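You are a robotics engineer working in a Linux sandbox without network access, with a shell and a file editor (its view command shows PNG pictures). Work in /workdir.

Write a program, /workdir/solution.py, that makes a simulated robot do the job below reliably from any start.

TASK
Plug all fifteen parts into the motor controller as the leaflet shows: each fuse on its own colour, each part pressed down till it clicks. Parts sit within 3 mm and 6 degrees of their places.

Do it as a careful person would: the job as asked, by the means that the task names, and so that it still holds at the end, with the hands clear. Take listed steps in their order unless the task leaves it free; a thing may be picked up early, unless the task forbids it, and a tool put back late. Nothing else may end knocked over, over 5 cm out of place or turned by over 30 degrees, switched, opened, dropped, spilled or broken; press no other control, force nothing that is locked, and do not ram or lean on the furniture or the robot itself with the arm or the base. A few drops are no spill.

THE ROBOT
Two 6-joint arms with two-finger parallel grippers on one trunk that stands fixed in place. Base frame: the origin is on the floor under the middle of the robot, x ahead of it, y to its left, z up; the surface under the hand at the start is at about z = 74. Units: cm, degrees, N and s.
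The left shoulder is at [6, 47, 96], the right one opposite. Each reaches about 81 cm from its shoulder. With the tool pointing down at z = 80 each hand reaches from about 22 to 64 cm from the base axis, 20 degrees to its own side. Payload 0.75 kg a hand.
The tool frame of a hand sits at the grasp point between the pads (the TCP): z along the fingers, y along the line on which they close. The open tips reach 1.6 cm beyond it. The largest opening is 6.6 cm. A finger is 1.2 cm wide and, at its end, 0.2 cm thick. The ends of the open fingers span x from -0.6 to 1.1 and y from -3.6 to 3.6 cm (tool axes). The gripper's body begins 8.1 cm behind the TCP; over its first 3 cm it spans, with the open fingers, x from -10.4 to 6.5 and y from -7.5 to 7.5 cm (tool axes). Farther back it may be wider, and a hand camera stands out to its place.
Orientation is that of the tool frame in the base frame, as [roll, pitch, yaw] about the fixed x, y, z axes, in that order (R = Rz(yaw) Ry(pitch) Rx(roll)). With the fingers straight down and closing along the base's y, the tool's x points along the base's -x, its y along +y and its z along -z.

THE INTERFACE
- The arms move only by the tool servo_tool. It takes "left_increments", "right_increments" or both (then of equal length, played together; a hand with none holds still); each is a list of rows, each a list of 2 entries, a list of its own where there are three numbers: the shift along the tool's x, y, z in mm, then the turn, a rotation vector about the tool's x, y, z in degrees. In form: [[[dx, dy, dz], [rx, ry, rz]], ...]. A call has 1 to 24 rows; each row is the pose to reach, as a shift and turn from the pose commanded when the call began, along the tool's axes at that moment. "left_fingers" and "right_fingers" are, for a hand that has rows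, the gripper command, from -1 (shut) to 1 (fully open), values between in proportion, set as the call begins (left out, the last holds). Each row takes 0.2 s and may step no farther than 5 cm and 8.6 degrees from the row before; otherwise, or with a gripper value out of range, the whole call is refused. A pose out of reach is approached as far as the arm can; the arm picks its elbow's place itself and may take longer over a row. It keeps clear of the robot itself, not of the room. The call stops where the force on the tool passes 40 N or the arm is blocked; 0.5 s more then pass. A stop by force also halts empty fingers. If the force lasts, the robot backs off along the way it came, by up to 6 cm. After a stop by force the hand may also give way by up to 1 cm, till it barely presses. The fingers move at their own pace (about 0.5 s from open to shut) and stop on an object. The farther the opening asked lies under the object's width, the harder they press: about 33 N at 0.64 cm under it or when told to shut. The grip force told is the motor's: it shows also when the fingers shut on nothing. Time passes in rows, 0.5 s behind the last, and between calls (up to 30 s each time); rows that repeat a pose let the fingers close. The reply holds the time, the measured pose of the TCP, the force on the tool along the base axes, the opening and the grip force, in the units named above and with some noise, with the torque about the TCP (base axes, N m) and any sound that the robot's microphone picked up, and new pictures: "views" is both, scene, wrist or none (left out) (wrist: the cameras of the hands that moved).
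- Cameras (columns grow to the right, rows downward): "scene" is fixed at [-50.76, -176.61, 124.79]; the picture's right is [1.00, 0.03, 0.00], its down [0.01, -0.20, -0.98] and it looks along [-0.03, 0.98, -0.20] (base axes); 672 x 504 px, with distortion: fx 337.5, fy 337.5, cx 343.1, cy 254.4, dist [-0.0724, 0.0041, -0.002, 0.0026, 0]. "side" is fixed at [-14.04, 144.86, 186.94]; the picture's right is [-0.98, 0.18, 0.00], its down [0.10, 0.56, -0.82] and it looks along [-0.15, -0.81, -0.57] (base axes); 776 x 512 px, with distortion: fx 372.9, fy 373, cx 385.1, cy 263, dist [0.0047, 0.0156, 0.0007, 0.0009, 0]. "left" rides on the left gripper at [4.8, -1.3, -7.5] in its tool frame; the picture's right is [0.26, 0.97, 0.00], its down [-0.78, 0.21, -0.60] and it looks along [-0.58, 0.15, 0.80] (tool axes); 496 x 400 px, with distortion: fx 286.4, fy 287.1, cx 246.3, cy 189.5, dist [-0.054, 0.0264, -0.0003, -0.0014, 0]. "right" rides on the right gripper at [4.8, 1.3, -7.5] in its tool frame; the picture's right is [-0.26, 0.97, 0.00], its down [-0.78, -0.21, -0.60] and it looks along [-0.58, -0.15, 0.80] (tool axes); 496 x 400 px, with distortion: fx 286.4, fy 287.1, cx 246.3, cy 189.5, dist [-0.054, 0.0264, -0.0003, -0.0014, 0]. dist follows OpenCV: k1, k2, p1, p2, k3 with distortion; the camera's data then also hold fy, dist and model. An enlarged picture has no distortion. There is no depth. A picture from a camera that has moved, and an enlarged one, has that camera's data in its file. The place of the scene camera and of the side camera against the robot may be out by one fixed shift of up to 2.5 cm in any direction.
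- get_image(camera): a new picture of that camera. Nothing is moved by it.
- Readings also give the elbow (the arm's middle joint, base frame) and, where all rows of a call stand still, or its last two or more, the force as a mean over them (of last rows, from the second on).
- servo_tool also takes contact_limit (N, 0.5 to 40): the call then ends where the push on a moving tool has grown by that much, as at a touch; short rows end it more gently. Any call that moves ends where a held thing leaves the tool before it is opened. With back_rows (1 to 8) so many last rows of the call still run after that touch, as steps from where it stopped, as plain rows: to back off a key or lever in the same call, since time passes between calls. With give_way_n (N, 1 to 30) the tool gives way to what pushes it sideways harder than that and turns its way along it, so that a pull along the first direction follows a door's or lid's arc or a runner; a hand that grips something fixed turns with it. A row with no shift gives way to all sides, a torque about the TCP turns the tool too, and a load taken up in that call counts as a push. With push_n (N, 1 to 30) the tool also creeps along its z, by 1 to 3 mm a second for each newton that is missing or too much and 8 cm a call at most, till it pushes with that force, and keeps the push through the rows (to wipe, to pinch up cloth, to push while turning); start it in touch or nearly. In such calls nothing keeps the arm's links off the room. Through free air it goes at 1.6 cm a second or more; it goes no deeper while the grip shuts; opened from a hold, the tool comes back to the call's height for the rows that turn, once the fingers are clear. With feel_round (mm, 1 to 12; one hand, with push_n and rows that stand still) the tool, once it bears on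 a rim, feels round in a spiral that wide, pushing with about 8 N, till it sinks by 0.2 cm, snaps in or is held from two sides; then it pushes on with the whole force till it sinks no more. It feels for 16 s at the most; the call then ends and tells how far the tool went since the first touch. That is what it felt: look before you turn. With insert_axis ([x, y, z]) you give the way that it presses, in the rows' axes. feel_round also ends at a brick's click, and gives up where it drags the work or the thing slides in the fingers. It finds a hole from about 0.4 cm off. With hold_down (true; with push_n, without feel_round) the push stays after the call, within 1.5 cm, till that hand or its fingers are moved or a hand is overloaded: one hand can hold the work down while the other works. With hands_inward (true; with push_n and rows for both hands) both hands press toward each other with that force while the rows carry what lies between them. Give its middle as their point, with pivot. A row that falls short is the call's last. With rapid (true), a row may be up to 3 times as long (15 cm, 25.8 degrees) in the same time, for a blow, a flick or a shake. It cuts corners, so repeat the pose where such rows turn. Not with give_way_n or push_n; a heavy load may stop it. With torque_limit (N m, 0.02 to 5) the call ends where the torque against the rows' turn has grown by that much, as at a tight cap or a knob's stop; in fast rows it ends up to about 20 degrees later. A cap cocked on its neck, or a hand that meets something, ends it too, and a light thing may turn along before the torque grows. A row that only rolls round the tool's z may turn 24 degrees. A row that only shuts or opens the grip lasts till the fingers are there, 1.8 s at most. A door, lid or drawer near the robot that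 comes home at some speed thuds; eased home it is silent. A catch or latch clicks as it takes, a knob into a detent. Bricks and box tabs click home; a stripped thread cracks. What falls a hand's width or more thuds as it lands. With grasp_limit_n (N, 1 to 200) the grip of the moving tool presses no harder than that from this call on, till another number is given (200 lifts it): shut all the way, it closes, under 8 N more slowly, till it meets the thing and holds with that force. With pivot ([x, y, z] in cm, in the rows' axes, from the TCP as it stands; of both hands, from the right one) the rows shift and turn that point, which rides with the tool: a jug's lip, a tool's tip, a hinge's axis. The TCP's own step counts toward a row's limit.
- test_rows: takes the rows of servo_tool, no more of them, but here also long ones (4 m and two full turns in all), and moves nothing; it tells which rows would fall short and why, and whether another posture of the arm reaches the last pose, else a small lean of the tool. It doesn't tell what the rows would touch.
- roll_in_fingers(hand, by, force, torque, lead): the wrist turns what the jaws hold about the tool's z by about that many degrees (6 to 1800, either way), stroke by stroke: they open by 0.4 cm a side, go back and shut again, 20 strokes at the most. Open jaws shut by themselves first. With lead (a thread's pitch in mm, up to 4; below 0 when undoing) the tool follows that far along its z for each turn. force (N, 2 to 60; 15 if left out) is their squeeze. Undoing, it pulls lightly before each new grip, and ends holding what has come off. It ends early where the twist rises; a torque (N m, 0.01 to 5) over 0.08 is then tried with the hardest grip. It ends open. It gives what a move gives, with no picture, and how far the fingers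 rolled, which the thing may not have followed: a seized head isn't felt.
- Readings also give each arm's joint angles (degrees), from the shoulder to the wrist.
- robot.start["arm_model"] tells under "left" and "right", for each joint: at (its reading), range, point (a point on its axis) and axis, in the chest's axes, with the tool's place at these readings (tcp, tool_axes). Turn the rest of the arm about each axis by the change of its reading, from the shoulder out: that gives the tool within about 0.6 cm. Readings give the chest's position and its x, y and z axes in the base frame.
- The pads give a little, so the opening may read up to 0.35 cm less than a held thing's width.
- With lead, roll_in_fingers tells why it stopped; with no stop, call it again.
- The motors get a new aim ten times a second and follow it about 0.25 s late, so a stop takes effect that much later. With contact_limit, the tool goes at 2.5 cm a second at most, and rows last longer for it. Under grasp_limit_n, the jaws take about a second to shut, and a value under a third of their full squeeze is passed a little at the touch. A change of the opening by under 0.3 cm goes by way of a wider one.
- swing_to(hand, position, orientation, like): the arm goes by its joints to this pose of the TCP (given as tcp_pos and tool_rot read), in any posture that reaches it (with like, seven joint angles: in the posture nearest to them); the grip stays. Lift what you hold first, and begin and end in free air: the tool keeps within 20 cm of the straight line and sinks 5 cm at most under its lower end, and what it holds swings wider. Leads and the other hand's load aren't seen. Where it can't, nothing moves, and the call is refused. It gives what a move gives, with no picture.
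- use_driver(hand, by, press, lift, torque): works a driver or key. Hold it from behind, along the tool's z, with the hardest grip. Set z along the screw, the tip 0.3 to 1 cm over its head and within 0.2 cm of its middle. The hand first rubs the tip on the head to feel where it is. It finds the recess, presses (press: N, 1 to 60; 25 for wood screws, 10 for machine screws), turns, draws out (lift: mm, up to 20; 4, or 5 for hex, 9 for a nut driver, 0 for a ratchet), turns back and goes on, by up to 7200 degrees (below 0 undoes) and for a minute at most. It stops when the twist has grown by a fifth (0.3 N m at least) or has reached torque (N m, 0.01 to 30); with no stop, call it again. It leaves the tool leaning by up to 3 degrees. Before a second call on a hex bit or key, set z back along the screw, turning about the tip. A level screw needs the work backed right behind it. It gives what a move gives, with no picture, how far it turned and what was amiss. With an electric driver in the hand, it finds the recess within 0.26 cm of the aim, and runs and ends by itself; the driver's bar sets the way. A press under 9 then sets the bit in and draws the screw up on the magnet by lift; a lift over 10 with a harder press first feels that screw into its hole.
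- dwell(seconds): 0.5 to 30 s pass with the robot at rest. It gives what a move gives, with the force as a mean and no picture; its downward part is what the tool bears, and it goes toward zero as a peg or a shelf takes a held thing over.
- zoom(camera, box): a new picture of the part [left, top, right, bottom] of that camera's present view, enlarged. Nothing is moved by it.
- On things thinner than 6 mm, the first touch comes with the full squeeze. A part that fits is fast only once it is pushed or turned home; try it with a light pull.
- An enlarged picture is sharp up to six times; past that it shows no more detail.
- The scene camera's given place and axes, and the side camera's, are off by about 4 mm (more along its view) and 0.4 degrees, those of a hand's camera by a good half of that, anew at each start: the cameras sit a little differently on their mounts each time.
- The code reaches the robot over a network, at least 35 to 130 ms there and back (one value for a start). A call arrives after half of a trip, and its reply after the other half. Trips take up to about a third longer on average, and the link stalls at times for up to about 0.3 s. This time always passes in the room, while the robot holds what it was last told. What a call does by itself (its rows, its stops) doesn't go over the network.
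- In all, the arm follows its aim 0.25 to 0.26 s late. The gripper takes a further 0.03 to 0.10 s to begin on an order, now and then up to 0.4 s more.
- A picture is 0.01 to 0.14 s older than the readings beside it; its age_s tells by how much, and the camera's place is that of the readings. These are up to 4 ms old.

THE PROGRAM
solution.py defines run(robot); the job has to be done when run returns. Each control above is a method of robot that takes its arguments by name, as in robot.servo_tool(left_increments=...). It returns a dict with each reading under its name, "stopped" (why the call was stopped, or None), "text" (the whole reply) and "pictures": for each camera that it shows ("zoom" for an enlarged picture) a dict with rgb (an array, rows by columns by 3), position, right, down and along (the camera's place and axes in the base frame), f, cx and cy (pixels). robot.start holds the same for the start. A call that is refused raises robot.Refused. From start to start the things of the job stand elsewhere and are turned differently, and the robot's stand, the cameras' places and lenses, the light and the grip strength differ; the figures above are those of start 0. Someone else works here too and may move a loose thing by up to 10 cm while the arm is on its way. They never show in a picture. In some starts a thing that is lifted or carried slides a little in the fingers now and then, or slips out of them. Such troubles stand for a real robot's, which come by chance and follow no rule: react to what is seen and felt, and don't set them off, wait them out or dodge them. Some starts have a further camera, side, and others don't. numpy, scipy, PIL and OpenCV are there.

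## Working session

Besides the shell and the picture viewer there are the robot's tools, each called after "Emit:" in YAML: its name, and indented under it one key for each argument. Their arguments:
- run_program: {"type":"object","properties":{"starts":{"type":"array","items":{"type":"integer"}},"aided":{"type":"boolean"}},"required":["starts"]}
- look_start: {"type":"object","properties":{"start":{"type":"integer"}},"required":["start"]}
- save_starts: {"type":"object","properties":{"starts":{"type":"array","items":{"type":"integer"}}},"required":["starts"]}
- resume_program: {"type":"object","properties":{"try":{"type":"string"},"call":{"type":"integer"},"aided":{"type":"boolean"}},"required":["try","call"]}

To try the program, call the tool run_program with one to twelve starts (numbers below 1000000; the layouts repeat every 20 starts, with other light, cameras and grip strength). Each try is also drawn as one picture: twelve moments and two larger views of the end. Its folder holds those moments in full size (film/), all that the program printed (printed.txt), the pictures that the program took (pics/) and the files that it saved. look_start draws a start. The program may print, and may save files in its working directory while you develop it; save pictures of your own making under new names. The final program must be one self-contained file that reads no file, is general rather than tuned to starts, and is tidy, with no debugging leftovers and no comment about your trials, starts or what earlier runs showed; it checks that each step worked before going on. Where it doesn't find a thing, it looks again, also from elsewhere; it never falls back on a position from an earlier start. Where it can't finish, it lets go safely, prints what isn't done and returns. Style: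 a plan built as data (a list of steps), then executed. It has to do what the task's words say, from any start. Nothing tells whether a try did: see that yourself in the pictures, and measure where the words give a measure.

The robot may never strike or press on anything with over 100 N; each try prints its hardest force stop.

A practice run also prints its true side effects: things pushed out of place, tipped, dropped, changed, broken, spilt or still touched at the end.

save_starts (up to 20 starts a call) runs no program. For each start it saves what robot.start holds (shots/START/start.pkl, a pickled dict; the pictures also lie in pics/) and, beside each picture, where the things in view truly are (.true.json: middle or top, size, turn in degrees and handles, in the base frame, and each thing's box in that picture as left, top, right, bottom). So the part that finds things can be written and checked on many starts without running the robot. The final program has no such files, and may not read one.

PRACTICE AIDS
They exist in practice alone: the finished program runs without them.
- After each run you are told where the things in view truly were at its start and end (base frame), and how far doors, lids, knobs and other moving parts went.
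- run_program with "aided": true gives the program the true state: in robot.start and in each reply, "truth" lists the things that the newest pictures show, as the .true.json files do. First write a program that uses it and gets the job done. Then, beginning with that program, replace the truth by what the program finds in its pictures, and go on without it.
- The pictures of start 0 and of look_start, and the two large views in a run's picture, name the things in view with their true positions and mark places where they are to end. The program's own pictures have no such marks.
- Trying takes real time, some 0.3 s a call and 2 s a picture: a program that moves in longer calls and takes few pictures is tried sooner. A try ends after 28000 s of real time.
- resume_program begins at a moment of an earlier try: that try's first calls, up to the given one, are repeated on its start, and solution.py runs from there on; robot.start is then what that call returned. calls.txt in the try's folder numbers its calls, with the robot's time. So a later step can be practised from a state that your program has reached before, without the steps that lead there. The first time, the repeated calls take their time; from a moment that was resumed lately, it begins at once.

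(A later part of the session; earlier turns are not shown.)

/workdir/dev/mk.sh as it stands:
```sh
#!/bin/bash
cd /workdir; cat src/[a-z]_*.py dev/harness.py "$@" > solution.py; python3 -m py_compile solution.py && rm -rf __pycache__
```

```bash
cd /workdir && cat src/e_world.py; cat dev/harness.py
```

```text
# ---------------------------------------------------------------------------
# What is known of the bench
# ---------------------------------------------------------------------------

BOARD_ABOVE_FLOOR = 76.4
ON_SURFACE = spread((0.4, 0.4, 0.02), (0.3, 0.3, 6))
FALLEN = spread(0.4, 12)
IN_FOAM = spread((0.4, 0.4, 0.02), (0.3, 0.3, 0.4))


@dataclass(eq=False)
class Part:
    """A part that has been seen. It has no pose while it is held, and a socket once it has clicked."""
    kind: Kind
    pose: np.ndarray
    socket: Socket = None
    strayed: bool = False

    def middle(self):
        return apply(self.pose, self.kind.middle)


@dataclass
class Sighting:
    """A part's pose as fitted to pictures: how well its edges match, and how ill its colours."""
    pose: np.ndarray
    edges: float = 0.0
    misfit: float = UNLIKE

    @property
    def merit(self):
        return self.edges - self.misfit / UNLIKE


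def rectangles(view, mask, z, size):
    """Poses of the level patches in a mask that may be rectangles of a size, the likeliest first."""
    mask = cv2.morphologyEx(mask.astype(np.uint8), cv2.MORPH_OPEN, np.ones((3, 3)))
    mask = cv2.morphologyEx(mask, cv2.MORPH_CLOSE, np.ones((5, 5)))
    found = []
    for outline in cv2.findContours(mask, cv2.RETR_EXTERNAL, cv2.CHAIN_APPROX_SIMPLE)[0]:
        middle, sides, angle = cv2.minAreaRect(view.on_level(outline[:, 0], z)[:, :2].astype(np.float32))
        for sides, yaw in ((sides, angle), (sides[::-1], angle + 90)):
            misfit = np.abs(np.divide(sides, size) - 1).max()
            if misfit < 0.3:
                found.append((misfit, shift(*middle) @ turn("z", (yaw + 90) % 180 - 90)))
    return [frame for _, frame in sorted(found, key=lambda entry: entry[0])]


def hues(view):
    """The shares of red, green and blue at each pixel."""
    rgb = view.smooth + 8
    return np.moveaxis(rgb / rgb.sum(-1, keepdims=True), -1, 0)


def find_mount(hand, view):
    """Correct the camera's place on the hand by the outline of the fingers."""
    scene = hand.fingers() + [(BACKDROP, view.camera)]
    fit = align([(view, scene)], [0, 1], view.camera, spread(0.15, 0.1), (24, 14, 5), 4)
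    if fit.score > 0.4:
        view.camera = inverse(fit.motion) @ view.camera
        hand.mount = inverse(hand.tool()) @ view.camera


def find_board(view, z, moving, fixed, freedom):
    """The board's pose at about a height, or None. Some items move with the board, and some are fixed."""
    red, green, blue = hues(view)
    trials = [(0.55, None)]
    for frame in rectangles(view, green > np.maximum(red, blue) + 0.06, z, BOARD_SIZE)[:2]:
        for yaw in (0, 180):
            board = frame @ shift(z=z) @ turn("z", yaw)
            scene = [(shape, board @ place) for shape, place in moving] + fixed
            fit = align([(view, scene)], range(len(moving)), board, freedom, (24, 12, 6, 3), 3)
            trials.append((fit.score, fit.motion @ board))
    return max(trials, key=lambda trial: trial[0])[1]


def first_calibration(hand, view):
    """Set up a hand's calibration from a view that was taken in the robot's frame. Tells whether the board shows."""
    board = find_board(view, BOARD_ABOVE_FLOOR, [(BOARD, np.eye(4)), (TRAY, np.eye(4))], hand.fingers(), spread(2, 4))
    if board is not None:
        seen = inverse(board) @ hand.tool()
        hand.calibration = Calibration(hand.chain, shift(*board[:2, 3], BOARD_ABOVE_FLOOR) @ turn("z", heading(board)))
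        hand.calibration.update(hand.angles(), seen, spread(0.7, 0.9))
    return board is not None


def attitudes(kind):
    """Rotations about 22 degrees apart that cover all the ways in which a part can lie."""
    ups = []
    for up in unit(np.array([np.subtract(corner, 2) for corner in np.ndindex(5, 5, 5) if corner != (2, 2, 2)])):
        if all(apply(turn("z", twin), up) @ other < 0.98 for other in ups for twin in kind.twins):
            ups.append(up)
    tips = [pose(Rotation.align_vectors([UP], [up])[0].as_matrix()) for up in ups]
    return [turn("z", yaw) @ tip for tip in tips for yaw in np.arange(0, 360, 22.5)]


class ColourMatch:
    """How much better than the known scene each of a part's colours explains each pixel of a view."""

    def __init__(self, bench, kind, view):
        self.bench, self.kind, self.view = bench, kind, view
        items = bench.items()
        drawing = Drawing(view, items + view.foreground)
        strange = np.nan_to_num(np.where(drawing.face < 0, 5, drawing.misfit()))
        in_sight = drawing.face < drawing.offsets[len(items)]
        self.gains = {colour: (strange - unlikeness(tones(view.smooth), tones(drawing.lit(colour))))
                      .astype(np.float32) * in_sight for colour in {colour for _, colour in kind.faces if colour}}

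    def spots(self):
        """The places of the patches that have the part's own colour, the clearest first."""
        view = self.view
        evidence = np.maximum(np.maximum(*(self.gains[colour] for colour in self.kind.colours)) - 2, 0)
        evidence = cv2.morphologyEx(evidence, cv2.MORPH_OPEN, np.ones((3, 3)))
        size = 0.5 * self.kind.radius * view.f / length(view.on_level(view.centre, 0) - view.camera[:3, 3])
        evidence = cv2.GaussianBlur(evidence, (0, 0), size) - 2 * cv2.GaussianBlur(evidence, (0, 0), 3 * size)
        rows, columns = np.nonzero((evidence == cv2.dilate(evidence, np.ones((9, 9)))) & (evidence > 0.05))
        pixels = np.c_[columns, rows][np.argsort(-evidence[rows, columns])]
        spots = view.on_level(pixels, self.bench.surface(view.on_level(pixels, 0))[:, None] + 0.5)
        return spots[view.inside(pixels, 3) & np.all(np.abs(spots[:, :2]) < [24, 36], 1)]

    def slide(self, guess):
        """Shift a pose along the level to where its colours fit best. Gives the gain and the pose."""
        view, middle = self.view, apply(guess, self.kind.middle)
        faces = Drawing(view, [(self.kind.shape, guess)]).face
        left, top, width, height = cv2.boundingRect((faces >= 0).astype(np.uint8))
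        if not width:
            return 0.0, guess
        faces = faces[top:top + height, left:left + width]
        colours = [colour for _, colour in self.kind.faces] + [None]
        total = sum(cv2.matchTemplate(gain, np.float32([each == colour for each in colours])[faces], cv2.TM_CCORR)
                    for colour, gain in self.gains.items())
        _, best, _, corner = cv2.minMaxLoc(total)
        return best, shift(*(view.on_level(view.project(middle) + corner - [left, top], middle[2]) - middle)) @ guess


class Bench:
    """The kit and its parts. The board can slide on the tray, so the hands go by one of them at a time."""

    def __init__(self, hands):
        self.hands, self.parts, self.last_places = hands, [], {}
        self.tray = np.eye(4)
        self.landmark, self.calibrations = None, {}

    def go_by(self, landmark):
        """Take the board or the tray as the frame of all poses. Each hand has a calibration for either."""
        self.landmark = landmark
        for hand in self.hands:
            hand.calibration = self.calibrations.setdefault((hand, landmark), deepcopy(hand.calibration))

    def go_by_nearest(self, point):
        self.go_by(TRAY if np.any(np.abs(point[:2]) > [15, 14]) else BOARD)

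    def follow_board(self, view):
        """Find the board afresh. If it has been moved, the frame of all poses goes along."""
        plugged = [(part.kind.shape, part.pose) for part in self.standing() if part.socket]
        board = find_board(view, 0, [(BOARD, np.eye(4))] + plugged, [(TRAY, self.tray)] + self.fingers(),
                           spread((2, 2, 0.2), (0.4, 0.4, 4)))
        if board is None or (length(board[:2, 3]) < 0.6 and abs(heading(board)) < 2):
            return
        change = inverse(shift(*board[:2, 3]) @ turn("z", heading(board)))
        self.tray = change @ self.tray
        for part in self.standing():
            if not part.socket:
                part.pose = change @ part.pose
        for calibration in self.calibrations.values():
            calibration.reframe(change)
            calibration.loosen(0.3)

    def missing(self):
        """The kinds of the parts whose places are not known, the largest first."""
        kinds = [socket.kind for socket in SOCKETS.values()]
        for part in self.parts:
            kinds.remove(part.kind)
        return sorted(kinds, key=lambda kind: -kind.radius)

    def forget(self, part):
        self.last_places[part.kind] = part.middle() * [1, 1, 0]
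        self.parts.remove(part)

    def standing(self, without=None):
        return [part for part in self.parts if part is not without and part.pose is not None]

    def items(self, without=None):
        return [(BOARD, np.eye(4)), (TRAY, self.tray)] + [(part.kind.shape, part.pose) for part in self.standing(without)]

    def fingers(self):
        return [item for hand in self.hands for item in hand.fingers()]

    def surface(self, points):
        """The height of the board, a pad, the mat or the table under points."""
        height = np.full(np.shape(points)[:-1], TABLE_Z)
        for (x, y, *size), z in [(MAT, MAT_Z)] + [(pad, PAD_Z) for pad in PADS]:
            height[np.all(np.abs(apply(inverse(self.tray), points)[..., :2] - [x, y]) < np.divide(size, 2), -1)] = z
        height[np.all(np.abs(np.asarray(points)[..., :2]) < np.divide(BOARD_SIZE, 2), -1)] = 0
        return height

    def resting(self, kind, spot, attitude):
        """The pose of a part that lies in some attitude with its middle over a spot."""
        z = self.surface(spot) - apply(attitude, kind.shape.points)[:, 2].min()
        return shift(*(spot - apply(attitude, kind.middle))[:2], z) @ attitude

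    def free_spot(self, part):
        """A level and free place beside the board, as near as may be to the middle of its front."""
        spots = [np.array([x, y, 0.0]) for x in range(-11, -21, -1) for y in range(-8, 9, 2)]
        for spot in sorted(spots, key=length):
            is_level = np.ptp(self.surface(level(circle(*spot[:2], 5), 0))) == 0
            if is_level and all(length(other.middle() - spot) > 4.5 for other in self.standing(part)):
                return spot
        raise Trouble("there is no room beside the board")

    def gaps(self, points, without=None):
        """How far points are from the sockets, from the parts and from what lies under them."""
        gaps = points[:, 2] - self.surface(points)
        for shape, frame in [(socket.shape, np.eye(4)) for socket in SOCKETS.values()] + self.items(without)[2:]:
            local = apply(inverse(frame), points)
            gaps = np.minimum(gaps, np.maximum(shape.low - local, local - shape.high).max(1) - 0.1)
        return gaps

    def register(self, hand, view, reach=50):
        """Find from a view where the hand is, and teach its calibration. Tells whether the view fits."""
        angles = hand.angles()
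        freedom = hand.calibration.predict(angles)
        tool = hand.tool()
        view.camera = tool @ hand.mount
        scene = self.items() + self.fingers() + [(each.part.kind.shape, each.held()) for each in self.hands if each.part]
        movers = [i for i, shape in enumerate((BOARD, TRAY)) if self.landmark in (None, shape)]
        fit = align([(view, scene)], movers, tool, freedom, (reach, 12, 4))
        if fit.score > 0.45:
            hand.calibration.update(angles, inverse(fit.motion) @ tool, np.linalg.inv(fit.information))
            view.camera = hand.tool() @ hand.mount
        view.foreground = self.fingers()
        return fit.score > 0.45 or fit.points < 60

    def sight(self, kind, guess, views, freedom, without=None, axes=None, reaches=(10, 4)):
        """Fit a part's pose to views, from a guess."""
        middle = apply(guess, kind.middle)
        crops = [view.around(middle, kind.radius + 1) for view in views]
        others = self.items(without)
        scenes = [(crop, [(kind.shape, guess)] + others + crop.foreground) for crop in crops if crop]
        if not scenes:
            return Sighting(guess)
        fit = align(scenes, [0], pose(axes, middle), freedom, reaches, 3)
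        found = fit.motion @ guess
        if kind is KNOB:
            found = found @ turn("z", -heading(inverse(guess) @ found))
        drawings = [Drawing(crop, [(kind.shape, found)] + items[1:]) for crop, items in scenes]
        misfits = np.concatenate([drawing.misfit()[drawing.mask(0)] for drawing in drawings])
        misfits = misfits[~np.isnan(misfits)]
        return Sighting(found, fit.score, misfits.mean()) if len(misfits) > 25 else Sighting(guess)

    def find(self, kind, views, anyhow=False):
        """The best sighting of a part that is not yet known: as packed in the foam, or lying anyhow."""
        best = Sighting(None)
        for view in views:
            for spot in ColourMatch(self, kind, view).spots()[:3]:
                crop = view.around(spot, 2 * kind.radius)
                match = ColourMatch(self, kind, crop.shrunk(min(90 / max(crop.width, crop.height), 1)))
                trials = []
                if self.surface(spot) == PAD_Z:
                    packed = pose(self.tray[:3, :3], (*spot[:2], PAD_Z - kind.in_foam))
                    trials.append((match.slide(packed)[1], IN_FOAM))
                if anyhow:
                    guesses = [match.slide(self.resting(kind, spot, attitude)) for attitude in attitudes(kind)]
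                    trials += [(guess, FALLEN) for _, guess in sorted(guesses, key=lambda entry: -entry[0])[:12]]
                for guess, freedom in trials:
                    best = max(best, self.sight(kind, guess, views, freedom), key=lambda each: each.merit)
                if best.merit > 0.4:
                    return best
        return best


# ---- development harness ----
import pickle, time, traceback, builtins
np.set_printoptions(precision=2, suppress=True, linewidth=220)
LOG=[]; NOTES=[]; OUT=['out.txt']; HOOK={}
def print(*a,**k):
    if OUT[0]:
        with open(OUT[0],'a') as f: builtins.print(*a,file=f,**k)
        if OUT[0]=='out.txt' and str(a[0]).startswith(('Not done','All fif')): builtins.print(str(a[0])[:80])
class Spy:
    def __init__(s, robot): s._r=robot; s.start=robot.start; s.Refused=robot.Refused; LOG.append(('start',{},robot.start))
    def __getattr__(s, name):
        def call(**k):
            r=getattr(s._r,name)(**k); keep=dict(r)
            if name=='zoom': keep['pictures']={'zoom':{a:b for a,b in r['pictures']['zoom'].items() if a!='rgb'}}
            LOG.append((name,k,keep))
            extra=[l for l in r['text'].split('\n') if l and not l.startswith(('t:','left_','right_','chest','truth')) and 'joints allow' not in l and 'f, cx' not in l and '.png' not in l]
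            if (extra and name!='zoom') or r['stopped'] or 'heard' in r: print('   #',len(LOG)-1,name,'t',r.get('t'),'|',' / '.join(extra)[:400])
            return r
        return call
def note(**k): NOTES.append(dict(k,call=len(LOG)-1))
def tw(t): return np.r_[t[:3],np.asarray(t[3:])/DEG]
def wrap(owner,name,after=None,before=None):
    inner=getattr(owner,name) if owner else globals()[name]
    def outer(*a,**k):
        b=before(*a,**k) if before else None
        r=inner(*a,**k)
        if after: after(r,b,*a,**k)
        if name in HOOK: HOOK[name](r,b,*a,**k)
        return r
    setattr(owner,name,outer) if owner else globals().__setitem__(name,outer)
LAST={}
def N(): return len(LOG)-1
def state(h): return f"F {h.reading('wrist_force')} op {h.reading('opening')} {h.reading('grip_force')}"
wrap(None,'align',lambda r,b,*a,**k:LAST.update(fit=r))
wrap(Hand,'move',lambda r,b,h,*g,**k:print(N(),'  move',h.side[0],h.tool()[:3,3],'miss',tw(difference(h.tool(),g[-1])),state(h),*(['held',tw(to_twist(h.held()))] if h.part else [])))
wrap(Hand,'press',lambda r,b,h,f,*a,**k:print(N(),'  press',h.side[0],f,k,'went',tw(difference(h.tool(),b)),state(h),*(['held',tw(to_twist(h.held()))] if h.part else [])),lambda h,*a,**k:h.tool())
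wrap(Bench,'register',lambda r,b,s,h,v,*a,**k:print(N(),'  reg',h.side[0],'%.2f'%LAST['fit'].score,LAST['fit'].points,tw(difference(h.tool(),b)),'' if r else 'REG-FAILED'),lambda s,h,*a,**k:h.tool())
wrap(Bench,'sight',lambda r,b,s,kind,guess,*a,**k:print(N(),'  sight',kind.name,'%.2f %.1f'%(r.edges,r.misfit),LAST['fit'].points,'at',tw(to_twist(r.pose)),'by',tw(difference(r.pose,guess))))
wrap(None,'find_board',lambda r,b,*a:print(N(),'board',r is not None and tw(to_twist(r))))
wrap(None,'next_move',lambda r,b,bench,part,o,s,*a:print(N(),'==',s.name,'t',round(bench.hands[0].link.readings['t']),r.grasp.hand.side[0],r.grasp.yaw,r.grasp.tilt,'held' if part.pose is None else np.round(part.pose[:2,3]),'->','seat' if r.plugging else 'mat',np.round(turn_vector(r.place)/DEG),'c%.0f'%r.cost))
wrap(Bench,'find',lambda r,b,s,k,*a,**kw:print(N(),' find',k.name,kw,'%.2f'%r.merit,r.pose is not None and tw(to_twist(r.pose))))
def rel(h,p):
    o=h.outward(p[:3,3]); v=difference(h.held(),p); return 'mm %s rot %s'%(np.round(np.array([o,np.cross(UP,o),UP])@v[:3]*10,1),np.round(v[3:]/DEG,1))
wrap(Hand,'slide',lambda r,b,h,w,f,*a,**k:print(N(),'  slide',h.side[0],w,'went',tw(difference(h.tool(),b)),state(h)),lambda h,*a,**k:h.tool())
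wrap(Worker,'bring',None,lambda w,h,p:LAST.update(place=p))
wrap(Worker,'inspect',lambda r,b,w,h:print(N(),' > seen',rel(h,LAST['place']),'slip',np.round(tw(difference(h.in_hand,b))*[10,10,10,1,1,1],1)),lambda w,h:h.in_hand)
wrap(Worker,'enter',lambda r,b,w,h,m:print(N(),' entered',r,rel(h,m)))
wrap(Worker,'press_home',lambda r,b,w,h,s,c:print(N(),' home',w.link.clicks>c,rel(h,s),h.reading('wrist_force')[2]))
wrap(Worker,'release',lambda r,p,w,h:print(N(),' released',np.round(tw(difference(p.pose,p.socket.seat if p.socket else LAST['place']))*[10,10,10,1,1,1],1)),lambda w,h:h.part)
def which(robot):
    K={(27.7, 8.06, 108.31, 31.53, -15.89, 107.46): 0, (34.35, 69.55, 102.63, 30.41, -73.74, 102.05): 1, (42.4, 75.99, 99.48, 35.09, -22.66, 107.68): 2, (34.09, 8.96, 102.63, 31.27, -16.36, 105.0): 3, (39.23, 13.95, 96.23, 36.95, -19.35, 101.86): 4, (32.46, 13.97, 103.16, 30.51, -73.77, 105.88): 5, (33.84, 9.76, 104.55, 30.44, -73.66, 100.59): 6, (34.44, 69.61, 105.35, 36.92, -19.41, 100.75): 7, (34.51, 69.59, 105.3, 30.94, -17.06, 105.74): 8, (28.12, 6.63, 108.41, 36.11, -20.98, 104.68): 9, (34.36, 69.51, 103.05, 30.41, -73.68, 100.59): 10, (34.46, 69.56, 104.83, 31.23, -16.59, 109.31): 11, (42.29, 75.87, 95.64, 35.58, -21.78, 104.33): 12, (34.32, 7.89, 99.51, 36.85, -19.55, 102.54): 13, (28.08, 6.54, 106.65, 31.76, -15.39, 106.81): 14, (32.6, 13.67, 105.9, 34.88, -22.94, 103.07): 15, (34.2, 8.61, 103.88, 36.7, -19.83, 104.17): 16, (34.21, 8.64, 103.29, 30.79, -17.35, 107.68): 17, (34.21, 8.46, 99.38, 35.35, -22.12, 106.05): 18, (32.98, 12.65, 105.45, 31.25, -16.45, 106.93): 19}
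    return K[min(K,key=lambda k:length(np.subtract(k,list(robot.start['left_tcp_pos'])+list(robot.start['right_tcp_pos']))))]
experiment=globals().get('run')
def run(robot):
    t0=time.time()
    try: experiment(Spy(robot))
    except Exception: print(traceback.format_exc()); builtins.print(traceback.format_exc()[-300:])
    builtins.print('calls',len(LOG),'real',round(time.time()-t0),'cpu',round(time.process_time()),'clicks',sum('snap' in str(r.get('heard')) for _,_,r in LOG))
    pickle.dump((LOG,NOTES),open('log.pkl','wb'))
```

```bash
cd /workdir && cat src/c_vision.py; dev/mk.sh; wc solution.py
```

```text
# ---------------------------------------------------------------------------
# Vision: draw the model as a camera would see it, and fit its edges to the picture
# ---------------------------------------------------------------------------

NEAR = 0.8
SWEEP_FROM = 26
UNLIKE = 12.0
SHEEN, USUAL_SURROUNDINGS = 0.2, np.array([115, 100, 82])


def tones(rgb):
    """Colours, scaled so that light and shade count for little."""
    logs = np.log(np.asarray(rgb, np.float32) + 20)
    brightness = logs.mean(-1, keepdims=True)
    return (logs - brightness) / 0.13 + brightness / 0.55


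def unlikeness(tones_a, tones_b):
    return np.minimum(np.sum((tones_a - tones_b) ** 2, -1), UNLIKE)


class View:
    """An undistorted picture, the pose of its camera, and the items that were in the hands at the time."""

    def __init__(self, picture, camera):
        self.smooth = cv2.GaussianBlur(picture["rgb"].astype(np.float32), (0, 0), 0.8)
        self.height, self.width = self.smooth.shape[:2]
        self.f = picture["f"]
        self.centre = np.array([picture["cx"], picture["cy"]])
        self.camera = camera
        self.foreground = []

    def around(self, point, radius):
        """The part of the view that shows a ball; None if its middle is out of sight."""
        local = apply(inverse(self.camera), point)
        if local[2] < NEAR or not self.inside(self.pixels(local)):
            return None
        half = radius * self.f / local[2] + 12
        left, top = np.maximum(self.pixels(local) - half, 0).astype(int)
        right, bottom = (self.pixels(local) + half).astype(int)
        part = copy(self)
        part.smooth, part.centre = self.smooth[top:bottom, left:right], self.centre - [left, top]
        part.height, part.width = part.smooth.shape[:2]
        return part

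    def shrunk(self, factor):
        small = copy(self)
        small.smooth = cv2.resize(self.smooth, None, fx=factor, fy=factor, interpolation=cv2.INTER_AREA)
        small.f, small.centre = self.f * factor, (self.centre + 0.5) * factor - 0.5
        small.height, small.width = small.smooth.shape[:2]
        return small

    def pixels(self, local):
        return local[..., :2] / local[..., 2:] * self.f + self.centre

    def project(self, points):
        return self.pixels(apply(inverse(self.camera), points))

    def on_level(self, pixels, z):
        """Where the rays through these pixels meet the level plane at z."""
        flat = (np.asarray(pixels, float) - self.centre) / self.f
        rays = np.concatenate([flat, np.ones_like(flat[..., :1])], -1) @ self.camera[:3, :3].T
        return self.camera[:3, 3] + rays * (z - self.camera[2, 3]) / np.minimum(rays[..., 2:], -1e-6)

    def inside(self, pixels, margin=0):
        return np.all((pixels >= margin) & (pixels <= [self.width - 1 - margin, self.height - 1 - margin]), -1)


def clipped(corners):
    """The part of a polygon that lies in front of the camera."""
    result = []
    for a, b in zip(corners, np.roll(corners, -1, 0)):
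        if a[2] >= NEAR:
            result.append(a)
        if (a[2] >= NEAR) != (b[2] >= NEAR):
            result.append(a + (b - a) * (NEAR - a[2]) / (b[2] - a[2]))
    return np.array(result)


class Drawing:
    """Which face of which item shows at each pixel of a view. An item is (shape, pose)."""

    def __init__(self, view, items):
        self.view, self.items = view, items
        self.face = np.full((view.height, view.width), -1, np.int32)
        self.nearness = np.zeros(self.face.shape, np.float32)
        self.offsets = np.r_[0, np.cumsum([len(shape.colours) for shape, _ in items])]
        self.colours = np.vstack([shape.colours for shape, _ in items] + [[np.nan] * 3])
        self.planes = np.zeros((len(self.colours), 3))
        self.columns = ((np.arange(view.width) - view.centre[0]) / view.f).astype(np.float32)
        self.rows = ((np.arange(view.height) - view.centre[1]) / view.f).astype(np.float32)[:, None]
        for (shape, frame), offset in zip(items, self.offsets):
            self._draw(shape, inverse(view.camera) @ frame, offset)
        self.gain = self._gain()
        self.sheen = SHEEN * (view.smooth[::6, ::6].mean((0, 1)) - USUAL_SURROUNDINGS * self.gain)
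        self.colours = self.lit(self.colours)

    def _draw(self, shape, local, offset):
        view, first = self.view, shape.first
        points = apply(local, shape.points)
        normals = shape.normals @ local[:3, :3].T
        distance = np.sum(normals * points[first[:-1]], 1)
        pixels = view.pixels(np.c_[points[:, :2], np.maximum(points[:, 2], 1e-3)])
        cut = np.minimum.reduceat(points[:, 2], first[:-1]) < NEAR
        ahead = np.maximum.reduceat(points[:, 2], first[:-1]) > NEAR
        within = np.all((np.maximum.reduceat(pixels, first[:-1]) >= 0)
                        & (np.minimum.reduceat(pixels, first[:-1]) < [view.width, view.height]), 1)
        for face in np.flatnonzero((distance < -1e-3) & ahead & (within | cut)):
            span = slice(first[face], first[face + 1])
            outline = view.pixels(clipped(points[span])) if cut[face] else pixels[span]
            left, top = np.maximum(np.floor(outline.min(0)), 0).astype(int)
            right, bottom = np.minimum(np.ceil(outline.max(0)) + 1, [view.width, view.height]).astype(int)
            if left >= right or top >= bottom:
                continue
            mask = np.zeros((bottom - top, right - left), np.uint8)
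            cv2.fillPoly(mask, [np.round((outline - [left, top]) * 16).astype(np.int32)], 1, shift=4)
            plane = self.planes[offset + face] = normals[face] / distance[face]
            a, b, c = plane.astype(np.float32)
            nearness = a * self.columns[left:right] + (b * self.rows[top:bottom] + c)
            nearness = np.minimum(nearness, np.float32(1 / max(points[span, 2].min(), NEAR)))
            shows = (nearness > self.nearness[top:bottom, left:right]) & mask.view(bool)
            np.copyto(self.nearness[top:bottom, left:right], nearness, where=shows)
            np.copyto(self.face[top:bottom, left:right], offset + face, where=shows)

    def _gain(self):
        """The picture's brightness and colour cast against the model's colours."""
        drawn = self.colours[self.face[::6, ::6]].reshape(-1, 3)
        usable = drawn.sum(1) > 150
        if usable.sum() < 20:
            return np.ones(3)
        return np.median(self.view.smooth[::6, ::6].reshape(-1, 3)[usable] / drawn[usable], 0)

    def lit(self, colours):
        """Colours in this picture's light, with the sheen of the surroundings on them."""
        return np.clip(colours * self.gain + self.sheen, 0, 255)

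    def mask(self, item):
        """The pixels that lie well inside an item's outline."""
        shows = (self.face >= self.offsets[item]) & (self.face < self.offsets[item + 1])
        return cv2.erode(shows.astype(np.uint8), np.ones((3, 3))) > 0

    def misfit(self):
        """How unlike the picture each pixel is; not a number where the model gives no colour."""
        return unlikeness(tones(self.view.smooth), tones(cv2.GaussianBlur(self.colours[self.face], (5, 5), 1.4)))

    def face_at(self, pixels):
        at = np.round(pixels).astype(int)
        return self.face[at[:, 1], at[:, 0]]

    def edge_points(self, item, spacing):
        """Points on the item's visible edges: places, normals in the picture, colour steps."""
        view, (shape, frame), offset = self.view, self.items[item], self.offsets[item]
        points = apply(inverse(view.camera) @ frame, shape.points)
        edges = np.flatnonzero(self.planes[offset + shape.face_of].any(1))
        start, end = points[edges], points[shape.next[edges]]
        ahead = np.maximum(start[:, 2], end[:, 2]) > NEAR + 0.1
        edges, start, end = edges[ahead], start[ahead], end[ahead]
        for near, far in ((start, end), (end, start)):
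            cut = near[:, 2] < NEAR
            near[cut] += (far[cut] - near[cut]) * (NEAR - near[cut, 2:]) / (far[cut, 2:] - near[cut, 2:])
        along = view.pixels(end) - view.pixels(start)
        counts = (length(along) / spacing).astype(int)
        edge = np.repeat(np.arange(len(edges)), counts)
        share = ((np.arange(len(edge)) - np.repeat(np.cumsum(counts) - counts, counts) + 1) / (counts[edge] + 1))
        share = share * start[edge, 2] / (share * start[edge, 2] + (1 - share) * end[edge, 2])
        local = start[edge] + (end[edge] - start[edge]) * share[:, None]
        keep = view.inside(view.pixels(local), 6)
        edge, local = edge[keep], local[keep]
        pixels = view.pixels(local)
        normals = along[edge][:, ::-1] * [-1, 1] / length(along[edge])[:, None]
        own = offset + shape.face_of[edges[edge]]
        other = self.face_at(pixels + 1.6 * normals)
        behind = np.sum(self.planes[other] * local, 1)
        steps = tones(self.colours[other]) - tones(self.colours[own])
        keep = (self.face_at(pixels - 1.6 * normals) == own) & (behind < 1.0001) & (length(steps) > 0.6)
        return apply(view.camera, local[keep]), normals[keep], steps[keep]


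class Edges:
    """Edge points of the model, each with the likeliest matching edges in the picture."""

    def __init__(self, drawing, movers, reach, spacing):
        view = self.view = drawing.view
        found = [drawing.edge_points(item, spacing) for item in movers]
        self.points, self.normals, steps = (np.vstack(part) for part in zip(*found))
        self.pixels = view.project(self.points)
        self.offsets = self.scores = np.zeros((len(self.points), 1))
        self.weights = np.minimum(length(steps) / 2.5, 1)
        if len(self.points):
            (self._sweep if reach >= SWEEP_FROM else self._search)(steps, reach)

    def _sweep(self, steps, reach):
        """Shift all points together over the picture, and take the shift at which most of them meet edges."""
        small = tones(cv2.GaussianBlur(self.view.smooth, (0, 0), 2.0)[::2, ::2])
        slopes = np.concatenate(np.gradient(small, axis=(1, 0)), -1)
        half = reach // 2
        slopes = np.pad(slopes / (length(slopes)[..., None] + 0.2), ((half, half), (half, half), (0, 0)))
        patterns = (self.normals[:, :, None] * unit(steps)[:, None]).reshape(-1, 6) * self.weights[:, None]
        some = slice(None, None, len(patterns) // 400 + 1)
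        total = sum(np.maximum(slopes[row:row + 2 * half + 1, column:column + 2 * half + 1] @ pattern, 0) ** 2
                    for (column, row), pattern in zip(np.round(self.pixels[some] / 2).astype(int),
                                                      patterns[some].astype(np.float32)))
        shifts = np.stack(np.meshgrid(*[np.arange(-half, half + 1) * 2] * 2), -1)
        best = shifts.reshape(-1, 2)[np.argmax(total * (1 - 0.15 * length(shifts) / reach))]
        self.offsets = (self.normals @ best)[:, None]
        self.scores = np.ones_like(self.offsets)

    def _search(self, steps, reach):
        """Look along each point's normal for steps of the expected colour."""
        offsets = np.arange(-reach - 3, reach + 4)
        lines = self.pixels[:, None] + self.normals[:, None] * offsets[:, None]
        sideways = self.normals[:, None, ::-1] * [1, -1]
        profile = tones(np.mean([cv2.remap(self.view.smooth, (lines + side * sideways).astype(np.float32), None,
                                           cv2.INTER_LINEAR, borderMode=cv2.BORDER_REPLICATE)
                                 for side in (-1.5, 0, 1.5)], 0))
        size = length(steps)[:, None]
        change = profile[:, 2:] - profile[:, :-2]
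        slope = np.einsum("ntc,nc->nt", change, steps / size)
        before, at, after = slope[:, 1:-3], slope[:, 2:-2], slope[:, 3:-1]
        wide = profile[:, 5:-1] - profile[:, 1:-5]
        likeness = np.clip((before + after) / (length(wide) + 0.04), 0, 1) ** 4
        scores = np.clip((before + after - 0.15) / (0.5 * size), 0, 1) * likeness * ((at > before) & (at >= after))
        peaks = offsets[3:-3] + 0.5 * (after - before) / np.maximum(2 * at - before - after, 1e-3)
        best = np.argsort(-scores, 1)[:, :4]
        self.scores = np.take_along_axis(scores, best, 1)
        self.offsets = np.where(self.scores > 0, np.take_along_axis(peaks, best, 1), 0)

    def match(self, motion, anchor, blur):
        """After a motion: each point's miss in pixels, its match, and its slope per twist at the anchor."""
        camera = self.view.camera
        points = apply(motion, self.points)
        local = apply(inverse(camera), points)
        misses = self.offsets - np.sum((self.view.pixels(local) - self.pixels) * self.normals, 1)[:, None]
        chances = self.scores * np.exp(-0.5 * (misses / blur) ** 2)
        total = chances.sum(1)
        inward = -np.sum(self.normals * local[:, :2], 1) / local[:, 2]
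        slope = np.c_[self.normals, inward] * self.view.f / local[:, 2:] @ camera[:3, :3].T @ anchor[:3, :3]
        slope = np.c_[slope, np.cross(apply(inverse(anchor), points), slope)]
        return (chances * misses).sum(1) / (total + 1e-9), total / (total + 0.15) * 1.15, slope


@dataclass
class Fit:
    motion: np.ndarray
    score: float
    points: int
    information: np.ndarray


def align(scenes, movers, anchor, freedom, reaches=(10, 4), spacing=5):
    """Find the rigid motion that lays some items' edges on those in the pictures.

    scenes: (view, items) pairs; movers: the items that move; freedom: covariance of the
    motion in the anchor's frame; reaches: how many pixels are searched, pass by pass.
    """
    prior = np.linalg.inv(freedom)
    twist, score, count, information = np.zeros(6), 0.0, 0, prior
    motion = np.eye(4)
    for reach in reaches:
        undo = inverse(motion)
        sets = [Edges(Drawing(view, [(shape, motion @ frame if i in movers else frame)
                                     for i, (shape, frame) in enumerate(items)]), movers, reach, spacing)
                for view, items in scenes]
        weights = np.concatenate([edges.weights for edges in sets])
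        count = len(weights)
        if count < 8:
            return Fit(np.eye(4), 0.0, count, prior)
        sharpest = 20.0 if reach >= SWEEP_FROM else 1.0
        for blur in np.r_[np.geomspace(reach * 0.6, sharpest, 4 + int(reach / sharpest) // 2), sharpest, sharpest]:
            matches = [edges.match(motion @ undo, anchor @ shift(*twist[:3]), blur) for edges in sets]
            misses, match, slope = (np.concatenate(part) for part in zip(*matches))
            weighted = slope.T * (match * weights / blur ** 2)
            information = weighted @ slope + prior
            step = np.linalg.solve(information, weighted @ misses - prior @ twist)
            twist = to_twist(moved(from_twist(twist), step))
            motion = anchor @ from_twist(twist) @ inverse(anchor)
        score = float(np.minimum(match, 1) @ weights / weights.sum())
    return Fit(motion, score, count, information)


 1774  9875 86964 solution.py
```

Emit:
run_program:
  starts: [13,14,15,16]

```text
start 13: the program ran to its end; ended at 621 s after 544 calls; force stops 0; side effects: none; picture: runs/024_start13/film.png
truly, at the start (base frame, cm): processor module middle [49.0, -24.3, 76.1], turned -90.0 degrees; display module middle [63.0, 24.5, 76.2], turned -90.0 degrees; driver module middle [56.0, 26.9, 76.4], turned -90.0 degrees; driver module middle [56.0, 21.6, 76.4], turned -90.0 degrees; driver module middle [56.0, 16.3, 76.4], turned -90.0 degrees; terminal plug middle [63.0, -17.3, 76.5], turned -90.0 degrees; terminal plug middle [63.0, -22.6, 76.5], turned -90.0 degrees; terminal plug middle [63.0, -27.9, 76.5], turned -90.0 degrees; plug-in relay middle [49.0, 25.0, 77.3], turned -90.0 degrees; plug-in relay middle [49.0, 17.5, 77.3], turned -90.0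 degrees; red fuse middle [56.0, -22.6, 76.2], turned -90.0 degrees; blue fuse middle [56.0, -27.9, 76.2], turned -90.0 degrees; yellow fuse middle [56.0, -17.3, 76.2], turned -90.0 degrees; encoder knob middle [63.0, 17.0, 76.8], turned -90.0 degrees; encoder knob middle [49.0, -17.3, 76.8], turned -90.0 degrees; controller main board middle [55.0, -0.5, 76.7], turned -90.0 degrees
truly, at the end (base frame, cm): processor module middle [49.0, -24.3, 76.1], turned -90.0 degrees; display module middle [63.0, 24.5, 76.2], turned -90.0 degrees; driver module middle [56.0, 26.9, 76.4], turned -90.0 degrees; driver module middle [56.0, 21.6, 76.4], turned -90.0 degrees; driver module middle [56.0, 16.3, 76.4], turned -90.0 degrees; terminal plug middle [60.6, 8.7, 77.8], turned -90.0 degrees; terminal plug middle [60.6, 4.5, 77.8], turned -91.0 degrees; terminal plug middle [60.6, 0.3, 77.8], turned -90.0 degrees; plug-in relay middle [60.6, -4.9, 78.6], turned -89.0 degrees; plug-in relay middle [43.7, -0.7, 77.1], turned -61.0 degrees; red fuse middle [56.0, -22.6, 76.2], turned -90.0 degrees; blue fuse middle [56.0, -27.9, 76.2], turned -90.0 degrees; yellow fuse middle [56.0, -17.3, 76.2], turned -90.0 degrees; encoder knob middle [63.0, 17.0, 76.8], turned -90.0 degrees; encoder knob middle [49.0, -17.3, 76.8], turned -90.0 degrees; small black lid middle [46.8, 35.4, 75.8], turned -90.0 degrees
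Not done: plug a relay into RELAY 2; plug a driver into DRIVER 1; plug a driver 
calls 545 real 1070 cpu 56 clicks 4

start 14: the program ran to its end; ended at 557 s after 494 calls; force stops 14, the hardest at 40 N; side effects: ctl driver1 is still touched; picture: runs/024_start14/film.png
truly, at the start (base frame, cm): processor module middle [49.0, -24.3, 76.1], turned -90.0 degrees; display module middle [63.0, 24.5, 76.2], turned -90.0 degrees; driver module middle [56.0, 26.9, 76.4], turned -90.0 degrees; driver module middle [56.0, 21.6, 76.4], turned -90.0 degrees; driver module middle [56.0, 16.3, 76.4], turned -90.0 degrees; terminal plug middle [63.0, -17.3, 76.5], turned -90.0 degrees; terminal plug middle [63.0, -22.6, 76.5], turned -90.0 degrees; terminal plug middle [63.0, -27.9, 76.5], turned -90.0 degrees; plug-in relay middle [49.0, 25.0, 77.3], turned -90.0 degrees; plug-in relay middle [49.0, 17.5, 77.3], turned -90.0 degrees; red fuse middle [56.0, -22.6, 76.2], turned -90.0 degrees; blue fuse middle [56.0, -27.9, 76.2], turned -90.0 degrees; yellow fuse middle [56.0, -17.3, 76.2], turned -90.0 degrees; encoder knob middle [63.0, 17.0, 76.8], turned -90.0 degrees; encoder knob middle [49.0, -17.3, 76.8], turned -90.0 degrees; controller main board middle [55.0, -0.5, 76.7], turned -90.0 degrees
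truly, at the end (base frame, cm): processor module middle [49.0, -24.2, 76.1], turned -90.0 degrees; display module middle [62.9, 24.5, 76.2], turned -90.0 degrees; driver module middle [52.7, 10.0, 78.9], turned -84.0 degrees; driver module middle [53.3, 5.8, 78.9], turned -85.0 degrees; driver module middle [55.9, 16.3, 76.4], turned -90.0 degrees; terminal plug middle [58.1, 10.5, 79.0], turned -83.0 degrees; terminal plug middle [58.6, 6.4, 78.8], turned -83.0 degrees; terminal plug middle [59.1, 2.2, 78.5], turned -84.0 degrees; plug-in relay middle [59.6, -3.0, 79.1], turned 96.0 degrees; plug-in relay middle [60.2, -8.2, 78.8], turned -84.0 degrees; red fuse middle [56.0, -22.6, 76.2], turned -90.0 degrees; blue fuse middle [56.0, -27.9, 76.2], turned -90.0 degrees; yellow fuse middle [56.0, -17.3, 76.2], turned -90.0 degrees; encoder knob middle [62.9, 17.0, 76.8], turned -90.0 degrees; encoder knob middle [49.0, -17.3, 76.8], turned -90.0 degrees; controller main board middle [53.6, 0.8, 77.4], turned -84.0 degrees
Not done: plug a driver into DRIVER 2; plug a driver into DRIVER 3; plug a red f
calls 495 real 1110 cpu 70 clicks 6

start 15: the program ran to its end; ended at 613 s after 516 calls; force stops 0; side effects: none; picture: runs/024_start15/film.png
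truly, at the start (base frame, cm): processor module middle [49.0, -24.3, 76.1], turned -90.0 degrees; display module middle [63.0, 24.5, 76.2], turned -90.0 degrees; driver module middle [56.0, 26.9, 76.4], turned -90.0 degrees; driver module middle [56.0, 21.6, 76.4], turned -90.0 degrees; driver module middle [56.0, 16.3, 76.4], turned -90.0 degrees; terminal plug middle [63.0, -17.3, 76.5], turned -90.0 degrees; terminal plug middle [63.0, -22.6, 76.5], turned -90.0 degrees; terminal plug middle [63.0, -27.9, 76.5], turned -90.0 degrees; plug-in relay middle [49.0, 25.0, 77.3], turned -90.0 degrees; plug-in relay middle [49.0, 17.5, 77.3], turned -90.0 degrees; red fuse middle [56.0, -22.6, 76.2], turned -90.0 degrees; blue fuse middle [56.0, -27.9, 76.2], turned -90.0 degrees; yellow fuse middle [56.0, -17.3, 76.2], turned -90.0 degrees; encoder knob middle [63.0, 17.0, 76.8], turned -90.0 degrees; encoder knob middle [49.0, -17.3, 76.8], turned -90.0 degrees; black patch lead middle [44.8, -44.3, 74.3]
truly, at the end (base frame, cm): processor module middle [49.0, -24.3, 76.1], turned -90.0 degrees; display module middle [63.0, 24.5, 76.2], turned -90.0 degrees; driver module middle [56.0, 26.9, 76.4], turned -90.0 degrees; driver module middle [56.0, 21.6, 76.4], turned -90.0 degrees; driver module middle [56.0, 16.3, 76.4], turned -90.0 degrees; terminal plug middle [60.8, 8.5, 77.8], turned -90.0 degrees; terminal plug middle [60.7, 4.3, 77.8], turned -90.0 degrees; terminal plug middle [60.6, 0.1, 77.8], turned -91.0 degrees; plug-in relay middle [60.5, -5.1, 78.6], turned -90.0 degrees; plug-in relay middle [43.8, -0.5, 77.1], turned -61.0 degrees; red fuse middle [56.0, -22.6, 76.2], turned -90.0 degrees; blue fuse middle [56.0, -27.9, 76.2], turned -90.0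 degrees; yellow fuse middle [56.0, -17.3, 76.2], turned -90.0 degrees; encoder knob middle [63.0, 17.0, 76.8], turned -90.0 degrees; encoder knob middle [49.0, -17.3, 76.8], turned -90.0 degrees; small black lid middle [46.8, 35.4, 75.8], turned -90.0 degrees
Not done: plug a relay into RELAY 2; plug a driver into DRIVER 1; plug a driver 
calls 517 real 1074 cpu 54 clicks 4

start 16: the program ran to its end; ended at 669 s after 539 calls; force stops 0; side effects: none; picture: runs/024_start16/film.png
truly, at the start (base frame, cm): processor module middle [49.0, -24.3, 76.1], turned -90.0 degrees; display module middle [63.0, 24.5, 76.2], turned -90.0 degrees; driver module middle [56.0, 26.9, 76.4], turned -90.0 degrees; driver module middle [56.0, 21.6, 76.4], turned -90.0 degrees; driver module middle [56.0, 16.3, 76.4], turned -90.0 degrees; terminal plug middle [63.0, -17.3, 76.5], turned -90.0 degrees; terminal plug middle [63.0, -22.6, 76.5], turned -90.0 degrees; terminal plug middle [63.0, -27.9, 76.5], turned -90.0 degrees; plug-in relay middle [49.0, 25.0, 77.3], turned -90.0 degrees; plug-in relay middle [49.0, 17.5, 77.3], turned -90.0 degrees; red fuse middle [56.0, -22.6, 76.2], turned -90.0 degrees; blue fuse middle [56.0, -27.9, 76.2], turned -90.0 degrees; yellow fuse middle [56.0, -17.3, 76.2], turned -90.0 degrees; encoder knob middle [63.0, 17.0, 76.8], turned -90.0 degrees; encoder knob middle [49.0, -17.3, 76.8], turned -90.0 degrees; controller main board middle [55.0, -0.5, 76.7], turned -90.0 degrees
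truly, at the end (base frame, cm): processor module middle [48.9, -24.3, 76.1], turned -90.0 degrees; display module middle [63.0, 24.4, 76.2], turned -90.0 degrees; driver module middle [56.0, 26.9, 76.4], turned -90.0 degrees; driver module middle [56.0, 21.6, 76.4], turned -90.0 degrees; driver module middle [56.0, 16.3, 76.4], turned -90.0 degrees; terminal plug middle [60.5, 8.7, 77.8], turned -90.0 degrees; terminal plug middle [60.5, 4.5, 77.8], turned -90.0 degrees; terminal plug middle [60.5, 0.3, 77.8], turned -90.0 degrees; plug-in relay middle [60.5, -4.9, 78.6], turned -90.0 degrees; plug-in relay middle [43.5, -0.8, 77.1], turned -60.0 degrees; red fuse middle [55.9, -22.6, 76.2], turned -90.0 degrees; blue fuse middle [55.9, -27.9, 76.2], turned -90.0 degrees; yellow fuse middle [55.9, -17.3, 76.2], turned -90.0 degrees; encoder knob middle [63.0, 16.9, 76.8], turned -90.0 degrees; encoder knob middle [48.9, -17.3, 76.8], turned -90.0 degrees; small black lid middle [46.8, 35.4, 75.8], turned -90.0 degrees
Not done: plug a relay into RELAY 2; plug a driver into DRIVER 1; plug a driver 
calls 540 real 1120 cpu 56 clicks 4
```

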